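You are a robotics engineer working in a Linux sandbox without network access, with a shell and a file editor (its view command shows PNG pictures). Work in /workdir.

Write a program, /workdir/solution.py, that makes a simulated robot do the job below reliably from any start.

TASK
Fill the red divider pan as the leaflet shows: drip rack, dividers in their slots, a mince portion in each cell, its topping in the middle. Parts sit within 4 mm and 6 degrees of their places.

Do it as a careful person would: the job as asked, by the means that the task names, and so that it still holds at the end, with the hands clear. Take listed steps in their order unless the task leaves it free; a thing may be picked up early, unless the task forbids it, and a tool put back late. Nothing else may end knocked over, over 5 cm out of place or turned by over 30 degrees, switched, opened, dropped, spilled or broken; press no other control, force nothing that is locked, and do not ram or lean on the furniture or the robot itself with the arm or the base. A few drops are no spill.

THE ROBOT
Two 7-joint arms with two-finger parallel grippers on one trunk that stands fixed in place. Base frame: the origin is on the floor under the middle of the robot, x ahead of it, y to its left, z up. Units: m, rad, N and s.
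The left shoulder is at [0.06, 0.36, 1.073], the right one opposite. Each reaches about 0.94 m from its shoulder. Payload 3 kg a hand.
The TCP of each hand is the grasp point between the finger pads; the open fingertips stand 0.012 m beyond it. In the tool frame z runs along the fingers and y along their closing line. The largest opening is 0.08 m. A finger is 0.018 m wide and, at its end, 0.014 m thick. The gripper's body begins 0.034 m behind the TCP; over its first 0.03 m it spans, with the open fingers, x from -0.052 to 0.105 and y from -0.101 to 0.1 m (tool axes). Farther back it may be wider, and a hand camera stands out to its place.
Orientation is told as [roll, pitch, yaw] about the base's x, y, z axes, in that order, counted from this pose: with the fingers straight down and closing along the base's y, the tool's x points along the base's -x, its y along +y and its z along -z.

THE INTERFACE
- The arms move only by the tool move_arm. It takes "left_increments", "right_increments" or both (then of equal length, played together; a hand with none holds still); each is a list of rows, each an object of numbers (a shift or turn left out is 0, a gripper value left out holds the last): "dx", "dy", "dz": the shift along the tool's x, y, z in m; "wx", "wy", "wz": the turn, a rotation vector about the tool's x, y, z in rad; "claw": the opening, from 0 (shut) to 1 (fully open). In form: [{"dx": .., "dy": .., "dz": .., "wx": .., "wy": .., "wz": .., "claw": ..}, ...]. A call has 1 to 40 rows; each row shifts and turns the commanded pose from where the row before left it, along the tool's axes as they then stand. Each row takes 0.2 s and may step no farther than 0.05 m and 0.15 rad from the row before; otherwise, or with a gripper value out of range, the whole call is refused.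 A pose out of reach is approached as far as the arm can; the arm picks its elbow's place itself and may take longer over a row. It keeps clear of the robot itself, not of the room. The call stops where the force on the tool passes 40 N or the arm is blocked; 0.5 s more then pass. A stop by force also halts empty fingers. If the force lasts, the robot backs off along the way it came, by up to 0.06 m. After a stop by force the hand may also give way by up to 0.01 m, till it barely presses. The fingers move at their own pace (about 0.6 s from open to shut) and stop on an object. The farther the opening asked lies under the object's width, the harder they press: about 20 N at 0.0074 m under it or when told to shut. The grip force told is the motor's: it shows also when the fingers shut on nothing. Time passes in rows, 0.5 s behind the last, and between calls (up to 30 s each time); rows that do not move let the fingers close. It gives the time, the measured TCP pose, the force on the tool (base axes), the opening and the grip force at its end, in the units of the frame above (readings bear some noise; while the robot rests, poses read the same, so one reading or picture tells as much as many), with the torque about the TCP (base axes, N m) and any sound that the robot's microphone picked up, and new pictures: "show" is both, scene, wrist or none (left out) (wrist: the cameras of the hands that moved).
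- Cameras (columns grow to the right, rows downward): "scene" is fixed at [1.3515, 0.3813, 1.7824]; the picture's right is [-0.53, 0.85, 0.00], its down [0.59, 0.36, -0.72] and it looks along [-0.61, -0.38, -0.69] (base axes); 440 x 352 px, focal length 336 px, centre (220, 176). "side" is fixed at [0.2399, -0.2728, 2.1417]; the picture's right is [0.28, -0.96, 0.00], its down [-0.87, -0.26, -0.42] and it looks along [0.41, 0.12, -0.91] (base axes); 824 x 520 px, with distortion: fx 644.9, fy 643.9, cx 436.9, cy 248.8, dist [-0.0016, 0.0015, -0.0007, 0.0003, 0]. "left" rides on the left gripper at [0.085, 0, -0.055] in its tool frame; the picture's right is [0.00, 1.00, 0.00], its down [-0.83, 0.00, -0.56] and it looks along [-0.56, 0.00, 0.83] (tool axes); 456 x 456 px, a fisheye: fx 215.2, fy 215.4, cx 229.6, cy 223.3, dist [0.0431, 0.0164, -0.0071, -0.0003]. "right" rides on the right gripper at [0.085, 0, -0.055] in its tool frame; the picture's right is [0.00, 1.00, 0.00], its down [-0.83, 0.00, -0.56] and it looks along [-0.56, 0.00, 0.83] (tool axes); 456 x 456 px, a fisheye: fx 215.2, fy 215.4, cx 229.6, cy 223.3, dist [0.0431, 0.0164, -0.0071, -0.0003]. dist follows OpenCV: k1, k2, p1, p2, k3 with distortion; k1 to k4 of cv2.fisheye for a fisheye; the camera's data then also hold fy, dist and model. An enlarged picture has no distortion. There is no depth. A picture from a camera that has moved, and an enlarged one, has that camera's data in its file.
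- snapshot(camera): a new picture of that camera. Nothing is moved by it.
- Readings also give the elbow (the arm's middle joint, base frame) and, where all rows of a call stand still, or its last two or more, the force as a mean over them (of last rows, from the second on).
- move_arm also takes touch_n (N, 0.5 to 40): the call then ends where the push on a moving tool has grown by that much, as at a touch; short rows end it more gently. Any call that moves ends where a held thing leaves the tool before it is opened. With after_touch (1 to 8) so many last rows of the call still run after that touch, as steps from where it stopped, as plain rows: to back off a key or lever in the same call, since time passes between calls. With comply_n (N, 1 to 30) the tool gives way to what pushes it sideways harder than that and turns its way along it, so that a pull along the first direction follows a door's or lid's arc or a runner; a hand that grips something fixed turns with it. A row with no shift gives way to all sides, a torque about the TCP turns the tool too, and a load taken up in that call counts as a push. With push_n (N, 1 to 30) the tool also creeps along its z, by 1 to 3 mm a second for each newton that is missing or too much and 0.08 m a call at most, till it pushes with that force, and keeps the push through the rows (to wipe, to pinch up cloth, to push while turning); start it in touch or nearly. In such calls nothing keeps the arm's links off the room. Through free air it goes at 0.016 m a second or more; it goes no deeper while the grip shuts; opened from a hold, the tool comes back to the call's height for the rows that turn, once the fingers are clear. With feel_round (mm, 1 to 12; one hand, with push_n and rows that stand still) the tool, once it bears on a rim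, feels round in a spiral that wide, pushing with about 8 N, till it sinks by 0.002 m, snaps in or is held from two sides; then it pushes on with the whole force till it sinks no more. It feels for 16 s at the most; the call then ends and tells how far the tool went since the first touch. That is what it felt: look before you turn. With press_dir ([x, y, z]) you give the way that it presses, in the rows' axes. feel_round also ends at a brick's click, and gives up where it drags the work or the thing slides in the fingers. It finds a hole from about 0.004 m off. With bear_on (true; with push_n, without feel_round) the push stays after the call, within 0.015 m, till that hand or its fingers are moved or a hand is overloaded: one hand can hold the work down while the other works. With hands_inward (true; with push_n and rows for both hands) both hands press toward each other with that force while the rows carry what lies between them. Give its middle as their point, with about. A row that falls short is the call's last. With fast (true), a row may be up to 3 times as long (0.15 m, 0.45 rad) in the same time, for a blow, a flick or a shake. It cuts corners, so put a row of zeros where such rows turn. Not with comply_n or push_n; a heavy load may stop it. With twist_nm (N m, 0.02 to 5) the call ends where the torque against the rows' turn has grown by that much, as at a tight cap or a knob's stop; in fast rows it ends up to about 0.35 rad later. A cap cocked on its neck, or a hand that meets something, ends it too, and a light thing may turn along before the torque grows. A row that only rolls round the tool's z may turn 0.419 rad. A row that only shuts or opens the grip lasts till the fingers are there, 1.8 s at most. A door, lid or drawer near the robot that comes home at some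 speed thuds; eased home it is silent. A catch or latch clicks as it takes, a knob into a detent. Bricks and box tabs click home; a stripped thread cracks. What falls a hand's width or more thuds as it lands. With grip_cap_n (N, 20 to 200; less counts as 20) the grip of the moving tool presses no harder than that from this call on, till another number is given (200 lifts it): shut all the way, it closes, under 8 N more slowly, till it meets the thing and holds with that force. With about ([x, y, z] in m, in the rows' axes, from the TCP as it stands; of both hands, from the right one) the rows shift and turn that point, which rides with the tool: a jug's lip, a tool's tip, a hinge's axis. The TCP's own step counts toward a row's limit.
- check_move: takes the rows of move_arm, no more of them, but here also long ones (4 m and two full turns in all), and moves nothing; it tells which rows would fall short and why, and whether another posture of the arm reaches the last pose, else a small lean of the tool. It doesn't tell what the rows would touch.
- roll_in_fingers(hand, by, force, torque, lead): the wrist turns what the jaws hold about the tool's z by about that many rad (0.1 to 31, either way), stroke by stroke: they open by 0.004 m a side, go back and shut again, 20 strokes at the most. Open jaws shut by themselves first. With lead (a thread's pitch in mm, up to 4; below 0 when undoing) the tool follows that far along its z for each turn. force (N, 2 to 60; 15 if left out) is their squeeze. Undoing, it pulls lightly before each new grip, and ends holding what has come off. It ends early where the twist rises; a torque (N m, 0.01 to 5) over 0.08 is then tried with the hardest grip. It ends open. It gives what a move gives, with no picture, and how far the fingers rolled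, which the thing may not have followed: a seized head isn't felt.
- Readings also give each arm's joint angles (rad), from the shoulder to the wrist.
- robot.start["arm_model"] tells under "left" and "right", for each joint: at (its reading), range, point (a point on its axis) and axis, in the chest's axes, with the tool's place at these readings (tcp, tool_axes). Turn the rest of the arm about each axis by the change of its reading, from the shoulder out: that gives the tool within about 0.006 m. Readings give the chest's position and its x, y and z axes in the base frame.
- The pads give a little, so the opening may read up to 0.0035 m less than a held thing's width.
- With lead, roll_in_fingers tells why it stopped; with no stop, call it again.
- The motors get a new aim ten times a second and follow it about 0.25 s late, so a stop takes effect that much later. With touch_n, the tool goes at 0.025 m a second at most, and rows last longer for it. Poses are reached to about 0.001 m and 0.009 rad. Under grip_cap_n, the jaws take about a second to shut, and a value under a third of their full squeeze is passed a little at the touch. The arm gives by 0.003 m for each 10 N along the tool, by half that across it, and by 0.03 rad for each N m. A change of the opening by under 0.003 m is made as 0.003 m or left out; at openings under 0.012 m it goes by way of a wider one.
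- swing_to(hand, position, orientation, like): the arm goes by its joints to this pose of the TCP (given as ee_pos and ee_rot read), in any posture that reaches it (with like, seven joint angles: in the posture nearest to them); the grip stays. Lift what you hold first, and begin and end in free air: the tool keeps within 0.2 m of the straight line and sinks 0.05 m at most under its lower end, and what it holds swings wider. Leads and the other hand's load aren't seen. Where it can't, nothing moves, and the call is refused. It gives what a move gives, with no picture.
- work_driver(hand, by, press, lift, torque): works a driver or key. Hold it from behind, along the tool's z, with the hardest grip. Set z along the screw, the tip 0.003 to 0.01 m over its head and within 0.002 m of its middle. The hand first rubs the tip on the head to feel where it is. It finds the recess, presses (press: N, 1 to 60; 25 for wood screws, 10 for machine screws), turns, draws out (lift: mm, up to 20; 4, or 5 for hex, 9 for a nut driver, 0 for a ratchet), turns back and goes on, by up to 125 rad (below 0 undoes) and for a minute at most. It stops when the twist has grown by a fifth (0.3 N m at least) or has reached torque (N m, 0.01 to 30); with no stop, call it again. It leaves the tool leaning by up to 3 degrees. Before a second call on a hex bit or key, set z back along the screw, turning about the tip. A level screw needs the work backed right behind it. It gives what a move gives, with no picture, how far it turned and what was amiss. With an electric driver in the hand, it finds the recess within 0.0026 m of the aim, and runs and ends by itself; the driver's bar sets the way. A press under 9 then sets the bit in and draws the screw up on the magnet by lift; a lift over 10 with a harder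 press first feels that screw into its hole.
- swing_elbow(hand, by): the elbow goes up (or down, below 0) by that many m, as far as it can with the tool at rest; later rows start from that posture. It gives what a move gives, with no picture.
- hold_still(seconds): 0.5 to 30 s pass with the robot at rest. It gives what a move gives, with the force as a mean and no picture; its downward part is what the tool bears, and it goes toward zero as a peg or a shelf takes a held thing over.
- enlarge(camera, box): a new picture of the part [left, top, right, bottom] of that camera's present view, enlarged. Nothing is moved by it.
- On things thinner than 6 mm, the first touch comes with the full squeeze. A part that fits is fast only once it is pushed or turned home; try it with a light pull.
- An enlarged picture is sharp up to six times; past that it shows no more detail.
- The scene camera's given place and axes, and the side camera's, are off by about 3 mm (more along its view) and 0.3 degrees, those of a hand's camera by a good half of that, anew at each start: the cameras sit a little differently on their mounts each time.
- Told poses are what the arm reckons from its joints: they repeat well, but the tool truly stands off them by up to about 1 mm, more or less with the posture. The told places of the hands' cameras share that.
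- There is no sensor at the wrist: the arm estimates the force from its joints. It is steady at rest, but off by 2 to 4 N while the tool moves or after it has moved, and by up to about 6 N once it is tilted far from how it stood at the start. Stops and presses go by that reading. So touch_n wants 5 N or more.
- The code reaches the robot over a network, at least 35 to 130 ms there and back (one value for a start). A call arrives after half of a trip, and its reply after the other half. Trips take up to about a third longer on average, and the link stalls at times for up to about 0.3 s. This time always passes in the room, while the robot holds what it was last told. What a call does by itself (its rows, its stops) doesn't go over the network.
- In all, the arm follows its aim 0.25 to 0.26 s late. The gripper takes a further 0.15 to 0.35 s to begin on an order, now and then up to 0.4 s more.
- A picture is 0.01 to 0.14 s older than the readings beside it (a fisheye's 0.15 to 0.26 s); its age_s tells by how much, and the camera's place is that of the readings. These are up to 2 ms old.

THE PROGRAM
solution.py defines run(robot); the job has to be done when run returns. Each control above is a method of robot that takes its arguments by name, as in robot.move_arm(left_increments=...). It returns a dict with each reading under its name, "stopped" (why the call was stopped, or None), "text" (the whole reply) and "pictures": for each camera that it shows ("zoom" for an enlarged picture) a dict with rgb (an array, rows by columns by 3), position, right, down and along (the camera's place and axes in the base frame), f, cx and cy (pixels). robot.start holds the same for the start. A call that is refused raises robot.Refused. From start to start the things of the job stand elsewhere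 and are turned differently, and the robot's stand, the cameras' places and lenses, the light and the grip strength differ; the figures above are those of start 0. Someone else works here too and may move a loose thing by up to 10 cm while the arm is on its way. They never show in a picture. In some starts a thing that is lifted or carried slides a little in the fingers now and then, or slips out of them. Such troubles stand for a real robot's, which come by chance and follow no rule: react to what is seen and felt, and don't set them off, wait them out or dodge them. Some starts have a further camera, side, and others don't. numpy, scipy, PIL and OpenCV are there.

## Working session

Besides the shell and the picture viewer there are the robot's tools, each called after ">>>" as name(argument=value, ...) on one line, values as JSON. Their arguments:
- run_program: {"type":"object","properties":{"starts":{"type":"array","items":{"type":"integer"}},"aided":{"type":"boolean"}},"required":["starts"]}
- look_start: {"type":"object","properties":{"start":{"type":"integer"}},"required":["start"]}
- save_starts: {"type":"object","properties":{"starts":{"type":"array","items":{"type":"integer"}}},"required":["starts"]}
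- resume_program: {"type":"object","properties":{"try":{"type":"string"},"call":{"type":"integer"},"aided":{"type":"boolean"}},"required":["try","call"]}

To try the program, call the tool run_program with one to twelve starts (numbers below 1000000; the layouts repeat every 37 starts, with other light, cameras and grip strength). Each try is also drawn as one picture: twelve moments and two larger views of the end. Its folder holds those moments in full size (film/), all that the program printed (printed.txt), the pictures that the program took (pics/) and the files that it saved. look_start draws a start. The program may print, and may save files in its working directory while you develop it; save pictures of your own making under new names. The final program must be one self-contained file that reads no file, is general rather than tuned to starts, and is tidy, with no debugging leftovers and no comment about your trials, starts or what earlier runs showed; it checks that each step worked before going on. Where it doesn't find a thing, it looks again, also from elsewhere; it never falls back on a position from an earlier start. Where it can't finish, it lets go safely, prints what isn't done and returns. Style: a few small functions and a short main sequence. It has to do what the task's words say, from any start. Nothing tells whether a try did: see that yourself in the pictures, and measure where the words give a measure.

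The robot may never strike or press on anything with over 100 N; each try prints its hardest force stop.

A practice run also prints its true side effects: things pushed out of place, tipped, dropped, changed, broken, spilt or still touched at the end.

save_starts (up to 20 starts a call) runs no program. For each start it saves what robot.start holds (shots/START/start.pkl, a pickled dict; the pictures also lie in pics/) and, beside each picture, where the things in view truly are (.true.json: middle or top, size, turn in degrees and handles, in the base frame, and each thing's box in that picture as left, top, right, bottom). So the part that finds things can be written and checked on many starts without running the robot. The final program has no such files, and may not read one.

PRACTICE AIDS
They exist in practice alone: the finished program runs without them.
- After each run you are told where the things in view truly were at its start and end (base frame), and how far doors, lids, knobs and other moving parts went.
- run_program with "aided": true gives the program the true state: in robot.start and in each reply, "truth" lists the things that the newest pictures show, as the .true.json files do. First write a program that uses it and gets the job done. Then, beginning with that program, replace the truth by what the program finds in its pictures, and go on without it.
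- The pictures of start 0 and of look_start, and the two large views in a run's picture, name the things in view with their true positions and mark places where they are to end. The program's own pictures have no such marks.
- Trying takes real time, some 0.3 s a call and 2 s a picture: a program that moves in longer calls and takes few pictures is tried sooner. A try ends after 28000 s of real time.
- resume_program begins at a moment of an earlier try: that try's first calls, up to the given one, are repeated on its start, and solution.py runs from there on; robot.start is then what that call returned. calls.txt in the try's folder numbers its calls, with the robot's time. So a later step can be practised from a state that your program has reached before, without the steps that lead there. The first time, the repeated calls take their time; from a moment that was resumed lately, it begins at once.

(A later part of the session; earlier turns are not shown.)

```bash
cd /workdir; cat src/a_geom.py src/b_arm.py
```

```text
"""Fill the divider pan as the leaflet shows: rack, dividers, mince, toppings.

Poses are 4x4 matrices in the base frame. A thing's frame lies in the middle of its underside, with y along the
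line on which the fingers close. A hand's frame lies in the TCP, with z up the fingers and y along their closing line.
"""
from collections import namedtuple
from copy import copy
from functools import lru_cache
from itertools import product

import cv2
import numpy as np
from numpy.linalg import inv, norm
from scipy.spatial import ConvexHull
from scipy.spatial.transform import Rotation

MM = 0.001
COUNTER, BOARD = 0.910, 0.922
BOARD_HALF = np.array([0.11, 0.42])
HOLDERS = [(-0.042, 0.22), (-0.085, 0.29), (-0.042, 0.355)]  # the dividers' stands on the board
SLOTS = [0.0545, 0.0, -0.0545]  # along the pan
CELLS = [0.0825, 0.0275, -0.0275, -0.0825]  # their middles along the pan
TOPPINGS = ["onion", "green pepper", "egg", "orange pepper"]  # from left to right on the leaflet
FOOD = ["mince", *TOPPINGS]


# ---------------------------------------------------------------- poses and shapes

def frame(x=0.0, y=0.0, z=0.0, roll=0.0, pitch=0.0, yaw=0.0):
    """The pose that is turned by yaw, then tipped by the level rotation vector (roll, pitch)."""
    pose = np.eye(4)
    tip, turn = (cv2.Rodrigues(np.array(vector, float))[0] for vector in ((roll, pitch, 0), (0, 0, yaw)))
    pose[:3, :3] = tip @ turn
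    pose[:3, 3] = x, y, z
    return pose


def unframe(pose):
    """The six numbers that frame() makes this pose of."""
    up, turn = pose[:3, 2], pose[:3, :3]
    tip = np.array([-up[1], up[0]]) / np.sinc(np.arccos(np.clip(up[2], -0.999, 1)) / np.pi)
    return np.r_[pose[:3, 3], tip, np.arctan2(turn[1, 0] - turn[0, 1], turn[0, 0] + turn[1, 1])]


def raised(pose, height):
    return frame(z=height) @ pose


def apply(pose, points):
    return points @ np.swapaxes(pose[..., :3, :3], -1, -2) + pose[..., None, :3, 3]


def apart(pose, other):
    return norm(pose[:3, 3] - other[:3, 3])


def wrapped(angle, period=2 * np.pi):
    return (angle + period / 2) % period - period / 2


def box(xs, ys, zs):
    """The corners of a box whose limits are given in mm."""
    return np.array(list(product(xs, ys, zs)), float) * MM


def rounded(half_x, half_y, corner, levels):
    """An upright body with rounded corners; levels holds its (height, inset) pairs, all in mm."""
    angle = (np.arange(32) + 0.5) * np.pi / 16
    ring = np.c_[np.cos(angle), np.sin(angle)]
    core = np.sign(ring) * (half_x - corner, half_y - corner)
    return np.vstack([np.c_[core + ring * (corner - inset), np.full(32, z)] for z, inset in levels]) * MM


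def mirrored(*parts):
    return [part * (side, side, 1) for part in parts for side in (1, -1)]


SLICE = [rounded(19.7, 19.7, 19.7, [(0, 0), (10.5, 0)])]
SHAPES = {  # convex parts
    "pan": mirrored(box((53, 56), (-116, 116), (0, 61)), box((-56, 56), (113, 116), (0, 61)),
                    box((-40, 40), (116, 132), (58, 61))),
    "rack": [box((-46.5, 46.5), (-110, 110), (7, 9))] + mirrored(box((-20.5, 20.5), (104, 112), (64, 84))),
    "divider": [np.vstack([box((-50, 50), (-1, 1), (0,)), box((-52, 52), (-1, 1), (49,))])],
    "mince": [rounded(45, 23.5, 11, [(0, 3), (1, 1), (3.5, 0), (34, 0), (38, 1.2), (40.6, 3.7), (41.8, 8)])],
    **{name: SLICE for name in TOPPINGS},
}
Grip = namedtuple("Grip", "width tips offsets force")  # tips: the fingertips' height; force: the least that holds it
GRIPS = {"rack": Grip(0.008, 0.065, (0.108, -0.108), None), "divider": Grip(0.002, 0.035, (0,), None),
         "mince": Grip(0.047, 0.024, (0,), 3.3), **{name: Grip(0.040, 0.002, (0,), 1.5) for name in TOPPINGS}}
CAMERA = frame(-0.085, 0, 0.055)  # on the hand


def hand_parts(gap):
    """The hand's convex parts: fingers, body, wrist, the box beside it and the camera."""
    y = gap / 2 / MM
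    finger = np.vstack([box((-9, 9), (y, y + 14.5), (-12.5,)), box((-10, 10), (y, y + 26), (21,))])
    return mirrored(finger, box((-11, 11), (y + 10, y + 26), (21, 33))) + [
        box((-20, 20), (-104, 104), (32, 105)), box((-45, 45), (-45, 45), (108, 200)),
        box((28, 54), (-13, 13), (44, 80)), box((-108, -72), (-13, 13), (44, 82))]


class Thing:
    def __init__(self, kind, pose):
        self.kind, self.pose = kind, pose

    def parts(self):
        return [apply(self.pose, part) for part in SHAPES[self.kind]]

    def middle(self):
        return apply(self.pose, np.vstack(SHAPES[self.kind])).mean(0)

    def holds(self, point):
        """Whether the point lies within this thing's bounds."""
        local, corners = apply(inv(self.pose), point[None])[0], np.vstack(SHAPES[self.kind])
        return ((corners.min(0) - 0.005 < local) & (local < corners.max(0) + 0.005)).all()


# ---------------------------------------------------------------- the arms

class Arm:
    REACH = 0.715  # from the shoulder to the wrist
    TWIST = 2.6  # the last joint's travel to either side

    def __init__(self, robot, name, side):
        self.robot, self.name, self.side = robot, name, side
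        self.shoulder = np.array([0.06, 0.36 * side, 1.073])
        self.reading, self.mount_errors = robot.start, []

    @property
    def pose(self):
        pose = frame(*self.reading[self.name + "_ee_pos"])
        pose[:3, :3] = Rotation.from_euler("xyz", self.reading[self.name + "_ee_rot"]).as_matrix()
        return pose

    @property
    def gap(self):
        return self.reading[self.name + "_finger_gap"]

    @property
    def squeeze(self):
        return self.reading[self.name + "_grasp_force"]

    def span(self, poses):
        """How far the wrist has to be from the shoulder for these poses of the hand."""
        up = poses[..., :3, 2]
        way = poses[..., :3, 3] + 0.207 * up - self.shoulder
        along = (way * up).sum(-1)
        return np.hypot(along, norm(way - along[..., None] * up, axis=-1) - 0.088)

    def twist(self, poses):
        """How far the last joint stands from the middle of its travel."""
        way = poses[..., :3, 3] + 0.207 * poses[..., :3, 2] - self.shoulder
        yaw = np.arctan2(poses[..., 1, 0] - poses[..., 0, 1], poses[..., 0, 0] + poses[..., 1, 1])
        return wrapped(yaw - np.arctan2(way[..., 1], way[..., 0]) + self.side * np.pi / 4)

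    def within_reach(self, pose):
        """The pose, drawn toward the shoulder as far as need be."""
        pose = pose.copy()
        while self.span(pose) > self.REACH:
            way = pose[:2, 3] - self.shoulder[:2]
            pose[:2, 3] -= way / norm(way) * MM
        return pose

    def path(self, goals, step):
        """Short steps from here through the goals that turn the hand the way its last joint allows."""
        poses = [self.pose]
        for goal in map(self.within_reach, goals):
            first, last = unframe(poses[-1]), unframe(goal)
            turn = self.twist(goal) - self.twist(poses[-1])
            way = np.r_[last[:5] - first[:5], turn + wrapped(last[5] - first[5] - turn)]
            count = int(max(norm(way[:3]), norm(way[3:]) * 0.3) / step) + 1
            poses += [self.within_reach(frame(*(first + way * (index + 1) / count))) for index in range(count)]
        return np.array(poses)

    def send(self, rows, **options):
        """Play rows; False if the arm was stopped on the way."""
        for first in range(0, len(rows), 40):
            self.reading = self.robot.move_arm(**{self.name + "_increments": rows[first:first + 40]}, **options)
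            if self.reading["stopped"]:
                return False
        return True

    def move(self, *goals, gap=None, step=0.035, **options):
        """Go through the poses in turn; False if the arm was stopped on the way."""
        poses, rows = self.path(goals, step), []
        for change in inv(poses[:-1]) @ poses[1:]:
            numbers = np.r_[change[:3, 3], Rotation.from_matrix(change[:3, :3]).as_rotvec()] * (-1, 1, -1, -1, 1, -1)
            rows.append(dict(zip(("dx", "dy", "dz", "wx", "wy", "wz"), numbers.tolist())))
        if gap is not None:
            rows[0]["claw"] = gap / 0.08
        return self.send(rows, **options)

    def settle(self, goal, touch):
        """Feel the way to the pose; False if something stays in the way."""
        for _ in range(4):
            before = self.pose
            if self.move(goal, touch_n=touch) or apart(self.pose, goal) < 0.0025:
                return True
            if apart(self.pose, before) < 0.0015:
                break
        return False

    def draw(self, motion):
        """Press down lightly from here, and keep pressing while the hand makes the motion."""
        self.send([{}] * 3)
        press = dict(push_n=max(self.reading[self.name + "_wrist_force"][2] + 4, 1),
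                     press_dir=(self.pose[2, :3] * (1, -1, 1)).tolist())
        self.send([{}] * 10, **press)
        self.move(motion @ self.pose, step=0.0017, **press)
        self.move(raised(self.pose, 0.03))

    def fingers(self, gap, **options):
        self.send([{"claw": float(np.clip(gap / 0.08, 0, 1))}], **options)

    def pinch(self, kind):
        """Shut the fingers on steel, or on food just far enough to bear it."""
        width, force = GRIPS[kind].width, GRIPS[kind].force
        if force is None:
            return self.fingers(0, grip_cap_n=200)
        asked = width - 0.0012 - force / 3300
        for _ in range(5):
            self.fingers(asked, grip_cap_n=20)
            self.reading = self.robot.hold_still(seconds=0.8)
            if self.squeeze > force or self.gap < width - 0.006:
                return
            asked -= min(force + 1.3 - self.squeeze, 4.5) / 3000
            self.fingers(self.gap + 0.005)

    def let_go(self, gap):
        self.fingers(gap)
        self.move(raised(self.pose, 0.012), touch_n=8)
        self.move(raised(self.pose, 0.04))

    def has(self, kind):
        return self.squeeze > 0.5 and self.gap > 0.5 * GRIPS[kind].width

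    def view(self):
        """The last picture, with the camera's place set right by where the open fingers show."""
        view = View(self.reading["pictures"][self.name], self.pose, self.gap)
        if self.gap > 0.0797 and len(self.mount_errors) < 7:
            self.mount_errors.append(mount_error(view))
        view.eye -= self.pose[:3, :3] @ np.median(self.mount_errors or [np.zeros(3)], 0)
        return view

    def look(self):
        self.send([{}] * 5, show="wrist")
        return self.view()
```

```bash
cd /workdir; cat src/e_job.py
```

```text
# ---------------------------------------------------------------- keeping track of things

Step = namedtuple("Step", "kind along height")  # where a part belongs, along the pan and above its underside
STEPS = ([Step("rack", 0.0, 0.004)] + [Step("divider", along, 0.0125) for along in SLOTS]
         + [Step("mince", along, 0.013) for along in CELLS]
         + [Step(kind, along, 0.0548) for kind, along in zip(TOPPINGS, CELLS)])
SEEN = 0.42  # how well an outline has to fit for the thing to count as seen
SLACK = {  # how far a thing may be off where it is expected: when loose, in the hand and in the pan
    "rack": ((8, 8, 5, 3, 3, 4), (2, 1, 3, 2, 2, 1), (3, 3, 3, 2, 2, 2)),
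    "divider": ((1.5, 3, 1, 0.3, 0.3, 2), None, (1.5, 1, 3, 0.3, 2, 1.5)),
    "mince": ((4, 4, 3, 5, 5, 3), (2, 0.7, 4, 2, 3, 2), (4, 3, 0.2, 0.2, 0.2, 3)),
    **{name: ((4, 4, 3, 5, 5, 0.1), (1.5, 0.5, 2, 1, 3, 0.1), (4, 4, 0.3, 2, 2, 0.1)) for name in TOPPINGS},
}
LOOSE, HELD, PLACED = range(3)
AIMS = {"rack": 0.9, "divider": 0.9, "mince": 0.42}  # a part is corrected if it is off by more than this share
DODGES = np.array([(0, 0), (0, 1.5), (0, -1.5), (2, 0), (-2, 0), (0, 3), (0, -3)]) * MM  # tried where a part catches


def nearest(views, pose):
    return sorted(views, key=lambda view: norm(view.eye - pose[:3, 3]))[:2]


class Kitchen:
    """What is known of the things on the counter, and the ways to look for them."""

    def __init__(self, robot):
        self.arms = [Arm(robot, "left", 1), Arm(robot, "right", -1)]
        self.busy = self.arms[0]
        self.board = self.pan = None
        self.loose, self.placed = [], {}

    def others(self, thing=None):
        return [other for other in (self.pan, *self.loose, *self.placed.values()) if other not in (None, thing)]

    def relief(self, without=None):
        return Relief(self.board, self.others(without))

    def missing(self, kind):
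        return sum(step.kind == kind for step in STEPS) - sum(thing.kind == kind for thing in self.others())

    def place(self, step):
        """Where a part belongs; a topping half way between the middles of its cell and of its portion."""
        portion = STEPS[STEPS.index(step) - len(CELLS)]
        x, y = self.offset(portion)[:2] / 2 if step.kind in TOPPINGS and portion in self.placed else (0, 0)
        return self.pan.pose @ frame(x, y + step.along, step.height)

    def offset(self, step):
        """How a placed part is shifted and turned from its place."""
        place, thing = self.place(step), self.placed[step]
        *_, roll, pitch, yaw = unframe(inv(place) @ thing.pose)
        shift = (thing.middle() - Thing(step.kind, place).middle()) @ place[:3, :3]
        return np.r_[shift, roll, pitch, 0 if step.kind in TOPPINGS else wrapped(yaw, np.pi)]

    def sits(self, step, share=1.0):
        """Whether a part lies within that share of the 4 mm and 6 degrees that are allowed."""
        return step in self.placed and max(norm(self.offset(step)[:2]) / 0.004, abs(self.offset(step)[2]) / 0.006,
                                           norm(self.offset(step)[3:]) / np.radians(6)) < share

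    def park(self, arm):
        home = frame(0.42, 0.4 * arm.side, 1.2)
        if apart(arm.pose, home) > 0.02:
            arm.move(raised(arm.pose, max(BOARD + 0.17 - arm.pose[2, 3], 0)), home)

    def travel(self, arm, pose, height=0.15, **options):
        """Go up, across and down to the pose, with the other arm out of the way."""
        self.park(self.arms[arm is self.arms[0]])
        self.busy = arm
        near = apart(pose, arm.pose) < 0.03 and abs(arm.twist(pose) - arm.twist(arm.pose)) < 0.3
        above = [] if near else [raised(end, max(BOARD + height - end[2, 3], 0)) for end in (arm.pose, pose)]
        return arm.move(*above, pose, **options)

    def look_down(self, place, height, ways=8, holder=None):
        """A picture from as nearly that high above the place as an arm gets, turned in one of so many ways."""
        options = []
        for arm, way in product([holder] if holder else self.arms, range(ways)):
            wanted = place @ frame(z=height, yaw=2 * np.pi * way / ways) @ frame(pitch=0.3) @ inv(CAMERA)
            pose = arm.within_reach(wanted)
            cost = 2 * apart(pose, wanted) + 0.03 * (arm is not self.busy) + (abs(arm.twist(pose)) > 2.4)
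            options.append((cost + 0.012 * abs(arm.twist(pose) - arm.twist(arm.pose)), arm, pose))
        _, arm, pose = min(options, key=lambda option: option[0])
        self.travel(arm, pose, max(height - 0.08, 0.15), gap=None if holder else 0.08)
        return arm.look()

    def fit(self, thing, pose, views, slack, reach, outlines=OUTLINES):
        others = self.others(thing)
        alike = [other for other in others if other.kind == thing.kind == "mince" and outlines is OUTLINES]
        return fit(outlines[thing.kind], pose, views, slack, reach, others, alike)

    def measure(self, thing, views, reach=0.005):
        """Set a loose thing's pose right by the pictures; how well it then fits them."""
        pose, quality = self.fit(thing, thing.pose, views, SLACK[thing.kind][LOOSE], reach)
        fits = [(quality, quality, pose)]
        if thing.kind in FOOD:
            ways = rests(thing.kind, thing.pose, self.board)
            fits = fits if pose[2, 3] > min(way[2, 3] for way in ways) - 0.003 else []
            for way in ways:
                slack = (8, 8, 0.7, 0.5, 0.5, 8) if way[2, 2] > 0.999 else (8, 8, 2, 3, 3, 8)
                pose, quality = self.fit(thing, way, views, slack, reach)
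                fits.append((quality + 0.08, quality, pose))
        _, quality, thing.pose = max(fits, key=lambda result: result[0])
        return quality

    def search(self, kind, views):
        """Add to the loose things those of this kind that are missing and show in the pictures."""
        rated, count = [], self.missing(kind)
        for likeness, pose in spot(kind, views, self.board[:2, 3], BOARD_HALF + 0.13)[:2 * count + 4]:
            thing = Thing(kind, pose)
            if not any(other.holds(thing.middle()) for other in self.others() if other.kind != "rack"):
                quality = self.measure(thing, nearest(views, pose), 0.008)
                astray = abs(apply(inv(self.board), thing.middle()[None])[0, :2]) - BOARD_HALF - 0.03
                rated.append((likeness * quality - norm(astray.clip(0)), quality, thing))
        found = []
        for rating, quality, thing in sorted(rated, key=lambda entry: -entry[0]):
            if rating > 0.06 and quality > SEEN and not any(other.holds(thing.middle()) for other in found):
                found.append(thing)
        self.loose += found[:count]

    def fit_pan(self, pose, views, reach, held=()):
        """The pan's pose by its rim and the dividers in it, and how well it fits."""
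        slots = [SLOT_LINES[step.along] for step in self.placed if step.kind == "divider"]
        inside = [thing for thing in self.placed.values() if thing.kind != "divider"]
        slack = (reach / MM, reach / MM, 1, 0.2, 0.2, reach / MM / 2)
        return fit(slots + OUTLINES["pan"], pose, views, slack, reach, [*inside, *held])

    def locate_pan(self, views):
        """Find the pan, where it was or elsewhere. True if it is seen."""
        pose, quality = self.fit_pan(self.pan.pose, views, 0.006) if self.pan else (None, 0)
        if quality < 0.55:
            fits = [fit(OUTLINES["pan"], guess, nearest(views, guess), (8, 8, 1, 0.2, 0.2, 4))
                    for _, guess in spot("pan", views, self.board[:2, 3], BOARD_HALF + 0.08)[:3]]
            pose, quality = max(fits + [(pose, quality)], key=lambda result: result[1])
        if quality > SEEN:
            self.set_pan(pose)
        return quality > SEEN

    def set_pan(self, pose):
        """Note the pan's pose; what lies in it moves along."""
        x, y, *_, yaw = unframe(pose)
        before = unframe(self.pan.pose)[5] if self.pan else 0
        pose = frame(x, y, BOARD, yaw=before + wrapped(yaw - before, np.pi))
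        for thing in self.placed.values():
            thing.pose = pose @ inv(self.pan.pose) @ thing.pose
        self.pan = Thing("pan", pose)

    def find_board(self):
        """True once the board shows in the hands' pictures, taken from other places if need be."""
        views = [arm.view() for arm in self.arms]
        for x in (0.55, 0.7, None):
            found = spot("board", views, (0.65, 0.1), (0.35, 0.7))
            if found and found[0][0] > 0.3:
                self.board = found[0][1]
                return True
            views += [self.look_down(frame(x, y, BOARD), 0.36) for y in (0.4, -0.2) if x]
        return False

    def survey(self, aside=0.0):
        """Look over the whole board and note where the pan and all parts that aren't yet in it are."""
        places = sorted((0.32, 0.11, -0.11, -0.32), key=lambda y: -y * self.busy.side)
        views = [self.look_down(self.board @ frame(aside, y + aside), 0.3) for y in places]
        for _, pose in spot("board", views, self.board[:2, 3], BOARD_HALF + 0.1)[:1]:
            x, y, *_, yaw = unframe(fit(OUTLINES["board"], pose, views, (10, 10, 1, 0.2, 0.2, 2))[0])
            self.board = frame(x, y, BOARD, yaw=yaw)
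        self.loose = []
        if not self.locate_pan(views):
            return
        dividers = [Thing("divider", self.board @ frame(x, y, yaw=np.pi / 2)) for x, y in HOLDERS]
        rated = {divider: self.measure(divider, nearest(views, divider.pose), 0.003) for divider in dividers}
        dividers.sort(key=rated.get, reverse=True)
        self.loose += [divider for divider in dividers[:self.missing("divider")] if rated[divider] > 0.55]
        for kind in ("rack", "mince", "green pepper", "orange pepper", "egg", "onion"):
            if self.missing(kind):
                self.search(kind, views)

    def inspect(self, step):
        """Look into the pan and note whether this part is at its place, and how it lies."""
        aside = -np.copysign(0.06, step.along) if step.kind == "divider" else 0
        views = [self.look_down(self.pan.pose @ frame(0, step.along + aside), 0.19, 4 if step.kind in FOOD else 2)]
        self.placed.pop(step, None)
        if self.locate_pan(views):
            thing = Thing(step.kind, self.place(step))
            shifts = (0, -0.006, 0.006) if step.kind in FOOD else (0,)
            fits = [self.fit(thing, thing.pose @ frame(x), views, SLACK[step.kind][PLACED],
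                             0.008 if step.kind in FOOD else 0.004, IN_PAN) for x in shifts]
            thing.pose, quality = max(fits, key=lambda result: result[1])
            TRACE.append(quality)
            if quality > 0.5:
                self.placed[step] = thing


# ---------------------------------------------------------------- the job

class Cook(Kitchen):
    """Takes the parts and puts them into the pan."""

    def goal(self, step):
        """Where a part is to be let go: at its place, but mince far enough in to pass the rack's handles."""
        if step.kind != "mince":
            return self.place(step)
        along = np.clip(step.along, *self.offset(STEPS[0])[1] + np.array([-0.0803, 0.0803]))
        return self.pan.pose @ frame(0, along, step.height)

    def slide(self, thing, motion):
        """Draw a thing along with the shut fingertips on its top."""
        arm, pose = way_to_slide(self.arms, thing, motion, self.relief(thing)) or (None, None)
        if arm and self.travel(arm, raised(pose, 0.005), gap=0):
            arm.draw(motion)

    def loosen(self, thing):
        """Slide a thing that is hemmed in or too far off to where it can be gripped. True if it is seen there."""
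        if self.measure(thing, [self.look_down(frame(*thing.pose[:3, 3]), 0.19)]) < SEEN:
            return False
        motion = best_shift(self.arms, thing, self.relief(thing))
        self.slide(thing, motion)
        self.loose.remove(thing)
        self.search(thing.kind, [self.look_down(motion @ frame(*thing.pose[:3, 3]), 0.24)])
        return not self.missing(thing.kind)

    def centre(self, step):
        """Slide a portion that lies in its cell to the middle of it."""
        x, y, *_, yaw = self.offset(step)
        place = self.place(step)
        self.slide(self.placed[step], place @ inv(place @ frame(x, y, yaw=yaw)))

    def approach(self, thing, goal):
        """Bring the open hand over the thing till a close look bears out where it is. Gives arm, hold and grip."""
        for _ in range(4):
            relief = self.relief(thing)
            costs, poses, gaps = ways_to_take(self.arms, thing.kind, thing.pose, relief)
            costs += ways_to_put(self.arms, thing.kind, goal, relief)[0].min(2, keepdims=True)
            side, hold, turn = np.unravel_index(costs.argmin(), costs.shape)
            arm, grip, before = self.arms[side], poses[hold, turn], thing.pose
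            if costs.min() > NO_WAY or not self.travel(arm, raised(grip, 0.045), gap=gaps[hold, turn]):
                break
            if self.measure(thing, [arm.look()]) < SEEN:
                break
            change = unframe(inv(before) @ thing.pose)
            if norm(change[:3]) < 0.007 and norm(change[3:]) < 0.15:
                return arm, holds(thing.kind)[hold], thing.pose @ inv(before) @ grip
        return None, None, None

    def take(self, thing, goal):
        """Grip the thing and lift it a little. Gives the arm and its hold, or None."""
        arm, hold, grip = self.approach(thing, goal)
        if arm is None:
            return None
        kind, gap, up = thing.kind, arm.gap, frame(*thing.pose[:3, 2] * 0.02) @ grip
        arm.move(raised(up, arm.pose[2, 3] - up[2, 3]), up)
        if arm.settle(grip, 6):
            arm.pinch(kind)
            if arm.has(kind) and arm.gap < GRIPS[kind].width + 0.004:
                if any(not arm.has(kind) or arm.move(up) for _ in range(3)) and arm.has(kind):
                    return arm, hold
        arm.let_go(gap)
        return None

    def put(self, arm, thing, hold, step, stopover=None):
        """Carry the thing to its place, or to the stopover, and let it go there. False if it is lost on the way."""
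        kind, into_pan = thing.kind, stopover is None

        def release():
            costs, poses = ways_to_put([arm], kind, self.goal(step) if into_pan else stopover, relief, hold[None])
            return poses[0, costs.argmin()]

        def shift(x, y):
            return self.pan.pose @ frame(x, y) @ inv(self.pan.pose)

        inward = -np.copysign(0.004, step.along) if into_pan and abs(step.along) > 0.07 else 0
        dodges = list(DODGES)
        for attempt in range(10):
            relief = self.relief(thing)
            aim = release()
            detours = [shift(x, 0) for x in ((0, 0.115, -0.115) if into_pan and not attempt else (0,))]
            if arm.move(*carriage(arm, kind, hold, shift(0, inward) @ aim, relief, detours)) and arm.has(kind):
                view = arm.look()
                hold = self.measure_held(arm, thing, hold, view)
                steady = not into_pan or self.check_pan(arm, thing, view, may_search=attempt < 4)
                if steady and norm((release() - aim)[:2, 3]) < 0.005:
                    aim = shift(*dodges.pop(0)) @ release()
                    if self.lower(arm, kind, way_down(arm, kind, hold, aim, shift(0, inward), relief)) or not dodges:
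                        break
            if not arm.has(kind):
                break
        held = arm.has(kind)
        arm.let_go(GRIPS[kind].width + 0.008)
        return held

    def lower(self, arm, kind, way):
        """Feel the way down with the held thing. False if something is in the way."""
        arm.move(way[0])
        return all(arm.settle(pose, 6 if kind in FOOD else 8) and arm.has(kind) for pose in way[1:])

    def measure_held(self, arm, thing, hold, view):
        """The hold as the picture shows it, since things slide in the fingers."""
        thing.pose, slack = arm.pose @ inv(hold), SLACK[thing.kind][HELD]
        if slack:
            pose, quality = self.fit(thing, thing.pose, [view], slack, 0.004)
            TRACE.append(quality)
            thing.pose = pose if quality > SEEN else thing.pose
        return inv(thing.pose) @ arm.pose

    def check_pan(self, arm, thing, view, may_search):
        """True if the pan is about where it was; else it is looked for from higher up."""
        pose, quality = self.fit_pan(self.pan.pose, [view], 0.003, [thing])
        TRACE.append(quality)
        steep = view.eye[2] > BOARD + 0.115
        if quality > SEEN and apart(pose, self.pan.pose) < (0.004 if steep else 0.007):
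            self.set_pan(pose if steep else self.pan.pose)
        elif may_search:
            self.locate_pan([self.look_down(self.pan.pose, 0.3, holder=arm)])
            return False
        return True

    def fetch(self, step):
        """Bring the handiest part of this kind to its place, or one move nearer to it. False if that goes wrong."""
        goal = self.goal(step)
        routes = [(*route(self.arms, step.kind, thing.pose, goal, self.relief(thing)), thing)
                  for thing in self.loose if thing.kind == step.kind]
        if not routes:
            return False
        cost, stopover, thing = min(routes, key=lambda option: option[0] + 20 * apart(option[2].pose, goal))
        if cost > NO_WAY:
            return step.kind in FOOD and self.loosen(thing)
        taken = self.take(thing, goal if stopover is None else stopover)
        if not taken:
            return False
        if self.put(taken[0], thing, taken[1], step, stopover) and stopover is not None:
            thing.pose = stopover
            return True
        self.loose.remove(thing)
        self.inspect(step)
        return step in self.placed

    def fill(self, step):
        """See a part into its place, with new looks and new tries if it is moved, lost or lands badly."""
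        corrections = 0
        for attempt in range(10):
            if step in self.placed:
                if self.sits(step, AIMS.get(step.kind, 0.65) + 0.12 * corrections) or corrections == 3:
                    break
                corrections += 1
                if step.kind == "mince":
                    self.centre(step)
                    self.inspect(step)
                    continue
                self.loose.append(self.placed.pop(step))
            if not self.fetch(step):
                self.survey((0, 0.03, -0.03)[attempt % 3])
                if self.missing(step.kind):
                    self.inspect(step)
        return self.sits(step, 2)


def run(robot):
    cook = Cook(robot)
    try:
        for aside in (0, -0.04, 0.04) if cook.find_board() else ():
            cook.survey(aside)
            if cook.pan and not any(cook.missing(step.kind) for step in STEPS):
                break
        if cook.pan and all(cook.fill(step) for step in STEPS):
            for step in STEPS[-len(TOPPINGS):-1]:
                cook.inspect(step)
                if not cook.sits(step, 0.9):
                    cook.fill(step)
    except robot.Refused as refusal:
        print("A move was refused:", refusal)
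    for arm in cook.arms:
        cook.park(arm)
    for step in STEPS:
        if not cook.sits(step):
            print(f"Not done: the {step.kind} at {step.along / MM:+.0f} mm along the pan isn't at its place")
```

```bash
cd /workdir; cat src/c_vision.py
```

```text
# ---------------------------------------------------------------- seeing

ANY = (-9, 9)
COLOURS = {  # limits of brightness, redness and blueness, each as a logarithm and counted from the board's
    "yellow": (ANY, (-0.15, 0.15), (-0.25, 0.22)),
    "red": (ANY, (0.62, 9), (0.05, 9)),
    "mince": ((-1.7, 0.3), (0.12, 0.72), (-0.1, 0.55)),
    "steel": (ANY, (-0.3, 0.2), (0.2, 0.8)),
    "green": (ANY, (-9, -0.12), (-9, 0.25)),
    "orange": (ANY, (0.12, 0.8), (-9, 0.03)),
    "white": ((-0.25, 9), (-0.2, 0.08), (0.2, 0.7)),
    "yolk": (ANY, (-0.05, 0.3), (-9, -0.22)),
}


def solids(parts):
    """The bounding planes of convex parts."""
    planes = [np.unique(ConvexHull(part).equations.round(6), axis=0) for part in parts]
    return np.array([np.resize(own, (max(map(len, planes)), 4)) for own in planes], np.float32)


class Outline:
    """Convex parts of one colour."""

    def __init__(self, colour, *parts):
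        self.colour, self.parts, self.solids, ends, sides = colour, parts, solids(parts), [], []
        for hull in map(ConvexHull, parts):
            for (face, corner), other in np.ndenumerate(hull.neighbors):
                if face < other and not np.allclose(*hull.equations[[face, other]]):
                    ends.append(hull.points[np.delete(hull.simplices[face], corner)])
                    sides.append(hull.equations[[face, other]])
        self.ends, self.sides = np.array(ends), np.array(sides)

    def contour(self, eye):
        """Points along the silhouette as seen from the eye, their outward normals and their weights."""
        facing = self.sides @ np.r_[eye, 1] > 0
        edges = np.flatnonzero(facing[:, 0] != facing[:, 1])
        lengths = norm(self.ends[edges, 1] - self.ends[edges, 0], axis=1) / 0.005
        counts = np.ceil(lengths).astype(int)
        shares = np.concatenate([(np.arange(count) + 0.5) / count for count in counts])[:, None]
        edges = edges.repeat(counts)
        way = self.ends[edges, 1] - self.ends[edges, 0]
        points = self.ends[edges, 0] + shares * way
        normals = np.cross(way, points - eye)
        sines = norm(normals, axis=1) / norm(way, axis=1) / norm(points - eye, axis=1)
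        normals *= (np.sign((normals * self.sides[edges, :, :3].sum(1)).sum(1)) / norm(normals, axis=1))[:, None]
        outer = ~crosses(self.solids, eye, points + normals * MM, 9)
        return points[outer], normals[outer], ((lengths / counts).repeat(counts) * sines)[outer]


def crosses(planes, eye, points, depth=1.0, margin=0.0):
    """Whether the sight lines to the points meet one of the solids within this share of their length."""
    slope = planes[..., :3] @ np.float32(points - eye).T + 1e-12
    share = np.float32(margin - planes @ np.r_[eye, 1])[..., None] / slope
    enter, leave = np.where(slope < 0, share, 0).max(1), np.where(slope > 0, share, depth).min(1)
    return (np.maximum(enter, 0) < np.minimum(leave, depth)).any(0)


HOLES = [box((x - 2.5, x + 2.5), (y - 2.5, y + 2.5), (8.9, 9))
         for x, y in product((np.arange(4) - 1.5) * 20, (np.arange(12) - 5.5) * 17.47)]
OUTLINES = {
    "board": [Outline("yellow", box((-110, 110), (-420, 420), (-12, 0)))],
    "pan": [Outline("red", rounded(55.3, 115.6, 4, [(58.5, 0), (60.5, 0)]), box((-39.4, 39.4), (-131.5, 131.5), (58, 61))),
            Outline("dark", box((-54.3, 54.3), (-113.8, 113.8), (61.4, 61.5)))],
    "rack": [Outline("hole", *HOLES), Outline("steel", SHAPES["rack"][0])],
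    "divider": [Outline("steel", box((-52, 52), (-1, 1), (48.8, 49)))],
    "mince": [Outline("mince", *SHAPES["mince"])],
    "onion": [Outline("purple", *SLICE)],
    "green pepper": [Outline("green", *SLICE)],
    "egg": [Outline("yolk", rounded(11.5, 11.5, 11.5, [(10.4, 0), (10.5, 0)])), Outline("white", *SLICE)],
    "orange pepper": [Outline("orange", *SLICE)],
}
SLOT_LINES = {y: Outline("steel", box((-50, 50), (y / MM - 1, y / MM + 1), (61.3, 61.5))) for y in SLOTS}
IN_PAN = {**OUTLINES, "divider": [Outline("bright", *OUTLINES["divider"][0].parts)],
          "mince": [Outline(colour, *SHAPES["mince"]) for colour in ("mince", "bright")],
          "onion": [Outline("bright", rounded(19.2, 19.2, 19.2, [(10.4, 0), (10.5, 0)]))]}
SOLIDS = {kind: solids(parts) for kind, parts in SHAPES.items()}
FINGER = [box((-9, -8.9), (49.3, 54.4), (-10, 8)), box((-9, -8.9), (52.4, 67), (21.7, 40)),
          np.vstack([box((-9, -8.9), (48, 55.8), (5.3,)), box((-9, -8.9), (59, 67), (22,))])]
FINGERS = [Outline("bright", *FINGER, *(part * (1, -1, 1) for part in FINGER))]  # white faces of the open fingers


class View:
    """A picture from a hand's camera."""

    def __init__(self, picture, hand, gap):
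        self.lens, self.hand, self.gap, self.eye = picture, hand, gap, np.array(picture["position"])
        self.axes = np.column_stack([picture[name] for name in ("right", "down", "along")])
        self.fingers = solids(hand_parts(gap)[:5])
        self.rgb = cv2.GaussianBlur(picture["rgb"].astype(np.float32), (0, 0), 0.6) + 8
        red, green, blue = cv2.split(np.log(self.rgb))
        tones = np.dstack([(red + green + blue) / 3, red - green, blue - green])
        board = tones[(abs(tones[..., 1:] - (0.15, -0.58)) < (0.13, 0.2)).all(-1)]
        self.tones = tones - np.float32(np.median(board, 0) if len(board) > 2000 else (4.4, 0.15, -0.57))
        self.scores = {}

    def score(self, colour):
        """From 0 to 1, how much each pixel has this colour."""
        if colour not in self.scores:
            light = self.tones[..., 0].copy()
            if colour == "hole":
                disc = cv2.getStructuringElement(cv2.MORPH_ELLIPSE, (15, 15))
                self.scores[colour] = np.clip(cv2.morphologyEx(light, cv2.MORPH_BLACKHAT, disc) / 0.5, 0, 1)
            elif colour == "purple":
                self.scores[colour] = np.clip((self.tones[..., 2] - 0.3) / 0.35, 0, 1)
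            elif colour in ("bright", "dark"):
                contrast = light - cv2.blur(light, (25, 25))
                self.scores[colour] = np.clip(0.5 + (contrast if colour == "bright" else -contrast), 0, 1)
            else:
                low, high = np.float32(COLOURS[colour]).T
                inside = np.minimum(self.tones - low, high - self.tones) / np.float32((0.5, 0.14, 0.14))
                self.scores[colour] = np.clip(inside.min(-1) + 0.5, 0, 1)
        return self.scores[colour]

    def project(self, points):
        local = (points - self.eye) @ self.axes
        across = norm(local[..., :2], axis=-1, keepdims=True) + 1e-12
        angle = np.arctan2(across, local[..., 2:])
        angle = angle * np.polyval([*self.lens["dist"][::-1], 1], np.minimum(angle, 1.3) ** 2)
        pixels = local[..., :2] / across * angle * (self.lens["f"], self.lens["fy"])
        return np.float32(pixels + (self.lens["cx"] - 0.5, self.lens["cy"] - 0.5))

    def sample(self, image, points):
        return cv2.remap(image, self.project(points), None, cv2.INTER_LINEAR, borderMode=cv2.BORDER_REPLICATE)

    def shows(self, points, things=()):
        """Whether the points lie in the picture, with neither the hand nor one of the things before them."""
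        off_centre = self.project(points) - np.array(self.rgb.shape[1::-1]) / 2
        shown = (abs(off_centre).max(-1) < len(self.rgb) / 2 - 5) & (norm(off_centre, axis=-1) < 1.1 * self.lens["f"])
        for pose, planes in [(self.hand, self.fingers)] + [(thing.pose, SOLIDS[thing.kind]) for thing in things]:
            local = apply(inv(pose), np.vstack([self.eye, points[shown]]))
            shown[shown] = ~crosses(planes, local[0], local[1:], margin=MM)
        return shown

    def edges(self, colour, points, normals, reach):
        """Along each normal, where the likeliest edge of this colour lies, how clear it is, and the search's step."""
        steps = np.maximum(norm(points - self.eye, axis=1) / self.lens["f"] * 0.7, reach / 5)
        ticks = np.arange(-14, 15)
        lines = points[:, None] + normals[:, None] * (steps[:, None] * ticks)[..., None]
        rgb, score = self.sample(self.rgb, lines), self.sample(self.score(colour), lines)
        change = norm(rgb[:, 4:-2] - rgb[:, 2:-4], axis=-1) / rgb.mean((1, 2))[:, None]
        fall = (score[:, :-6] + score[:, 1:-5] - score[:, 5:-1] - score[:, 6:]) / 2
        clarity = change / (change + 0.3) * (0.15 + fall.clip(0))
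        peaks = (change[:, 1:-1] >= change[:, :-2]) & (change[:, 1:-1] > change[:, 2:])
        nearness = np.exp(-0.5 * (ticks[4:-4] / np.maximum(reach / steps, 2.0)[:, None]) ** 2)
        rated = clarity[:, 1:-1] * peaks * nearness
        best, rows = rated.argmax(1), np.arange(len(points))
        before, peak, after = (change[rows, best + k] for k in range(3))
        tick = ticks[4:-4][best] + np.clip(0.5 * (after - before) / (2 * peak - before - after + 1e-6), -0.5, 0.5)
        return tick * steps, rated[rows, best], steps


def fit(outlines, pose, views, slack, reach=0.008, things=(), alike=()):
    """The pose near the given one whose outlines lie on the pictures' edges, and how well they do, from 0 to 1.

    Slack tells how far it may be off, along (mm) and about (degrees) its own axes. Things may hide it; those of them
    that are alike also blot out the edges that they stand behind.
    """
    pivot = frame(*np.vstack(outlines[-1].parts).mean(0))
    prior = np.diag(1 / np.r_[np.multiply(slack[:3], MM), np.radians(slack[3:])] ** 2)
    first = pose = pose @ pivot
    for reach in np.geomspace(reach, max(reach / 5, MM), 7)[[0, 1, 2, 3, 4, 5, 6, 6, 6]]:
        normal, pull, found, total = prior.copy(), prior @ unframe(inv(pose) @ first), 0, 1e-9
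        for view, outline in product(views, outlines):
            own = pose @ inv(pivot)
            eye = apply(inv(own), view.eye[None])[0]
            local, outward, weights = outline.contour(eye)
            beside = local + outward * 0.002
            shown = view.shows(apply(own, local), things)
            for thing in alike:
                there = apply(inv(thing.pose) @ own, np.vstack([eye, beside]))
                shown &= ~crosses(SOLIDS[thing.kind], there[0], there[1:], 9)
            if shown.any():
                local, outward, weights = local[shown], outward[shown], weights[shown]
                offsets, clarity, steps = view.edges(outline.colour, apply(own, local), outward @ own[:3, :3].T, reach)
                levers = np.c_[outward, np.cross(local - pivot[:3, 3], outward)]
                weighted = levers.T * (weights * clarity / (steps ** 2 + (0.5 * MM) ** 2))
                normal, pull = normal + weighted @ levers, pull + weighted @ offsets
                found, total = found + weights @ np.minimum(clarity / 0.3, 1), total + weights.sum()
                TRACE.append((view, apply(own, local), outward @ own[:3, :3].T, offsets, clarity, local, weights))
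        pose = pose @ frame(*np.linalg.solve(normal, pull))
    return pose @ inv(pivot), found / (total + 3)


def mount_error(view):
    """How far the camera's told place is off, in the hand's axes."""
    body = copy(view)
    body.fingers = view.fingers[4:]
    return (inv(view.hand) @ fit(FINGERS, view.hand, [body], (2, 2, 2, 0.01, 0.01, 0.01), 0.003)[0])[:3, 3]


def stencil(outline, yaw, cell):
    """The outline from above, as weights on a grid: positive just inside it, negative just outside."""
    parts = [apply(frame(yaw=yaw), part)[:, 1::-1] / cell for part in outline.parts]
    half = np.ceil(abs(np.vstack(parts)).max(0)).astype(int) + 6
    inside = np.zeros(2 * half[::-1] + 1, np.uint8)
    for part in parts:
        cv2.fillConvexPoly(inside, cv2.convexHull(np.int32((part * 0.99 + half) * 16)), 1, shift=4)
    inner, outer = (cv2.distanceTransform(side, cv2.DIST_L2, 3) for side in (inside, 1 - inside))
    inner, outer = (np.float32((0 < depth) & (depth < 4.5)) for depth in (inner, outer))
    return inner / inner.sum() - outer / outer.sum()


def spot(kind, views, middle, half, level=BOARD):
    """Where such a thing seems to stand, within half of the middle: (likeness, pose) pairs, the likeliest first."""
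    cell = 0.005 if kind == "board" else 0.002
    xs, ys = (np.arange(mid - span, mid + span, cell) for mid, span in zip(middle, half))
    yaws = np.radians([0] if kind in TOPPINGS else range(-8, 9, 2) if kind == "board" else
                      range(-90, 90, 10 if kind == "mince" else 3))
    likeness = np.zeros((len(yaws), len(xs), len(ys)), np.float32)
    outlines = OUTLINES[kind][:1] if kind == "egg" else OUTLINES[kind]
    for outline in outlines:
        height = level + min(outline.parts[0][:, 2].max(), 0.03 if kind == "mince" else 1)
        grid = np.stack(np.broadcast_arrays(xs[:, None], ys, height), -1)
        coarse = grid[::5, ::5]
        weights = [cv2.resize(view.shows(coarse.reshape(-1, 3)).reshape(coarse.shape[:2])
                              * ((view.eye[2] - height) / norm(coarse - view.eye, axis=-1)) ** 12, grid.shape[1::-1])
                   for view in views]
        plan = sum(weight * view.sample(view.score(outline.colour), grid) for view, weight in zip(views, weights))
        plan = np.float32(plan / (sum(weights) + 1e-9))
        for layer, yaw in zip(likeness, yaws):
            layer += cv2.filter2D(plan, -1, stencil(outline, yaw, cell), borderType=cv2.BORDER_CONSTANT)
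    best = likeness.max(0) / len(outlines)
    peaks = np.argwhere((best == cv2.dilate(best, np.ones((13, 13)))) & (best > 0.08))
    found = [(best[i, j], frame(xs[i], ys[j], level, yaw=yaws[likeness[:, i, j].argmax()])) for i, j in peaks]
    return sorted(found, key=lambda pair: -pair[0])


def rests(kind, pose, board):
    """How a thing at about this place can lie: on the board, on the counter, or leaning from one to the other."""
    x, y, *_, yaw = unframe(inv(board) @ pose)
    side = np.argmax(abs(np.array([x, y])) - BOARD_HALF)
    out = np.sign([x, y]) * np.eye(2)[side]
    over = out @ (x, y) - BOARD_HALF[side]
    extent = (apply(frame(yaw=yaw), SHAPES[kind][0])[:, :2] @ out).max()
    tilt = np.arcsin((BOARD - COUNTER) / (np.clip(over, 0, extent) + extent))
    leaning = frame(x, y, -np.clip(over, 0, extent) * np.tan(tilt), -out[1] * tilt, out[0] * tilt, yaw)
    ways = [(over < 0.008, frame(x, y, yaw=yaw)), (-0.008 < over < extent + 0.008, leaning),
            (over > extent - 0.008, frame(x, y, COUNTER - BOARD, yaw=yaw))]
    return [board @ way for possible, way in ways if possible]
TRACE = []
```

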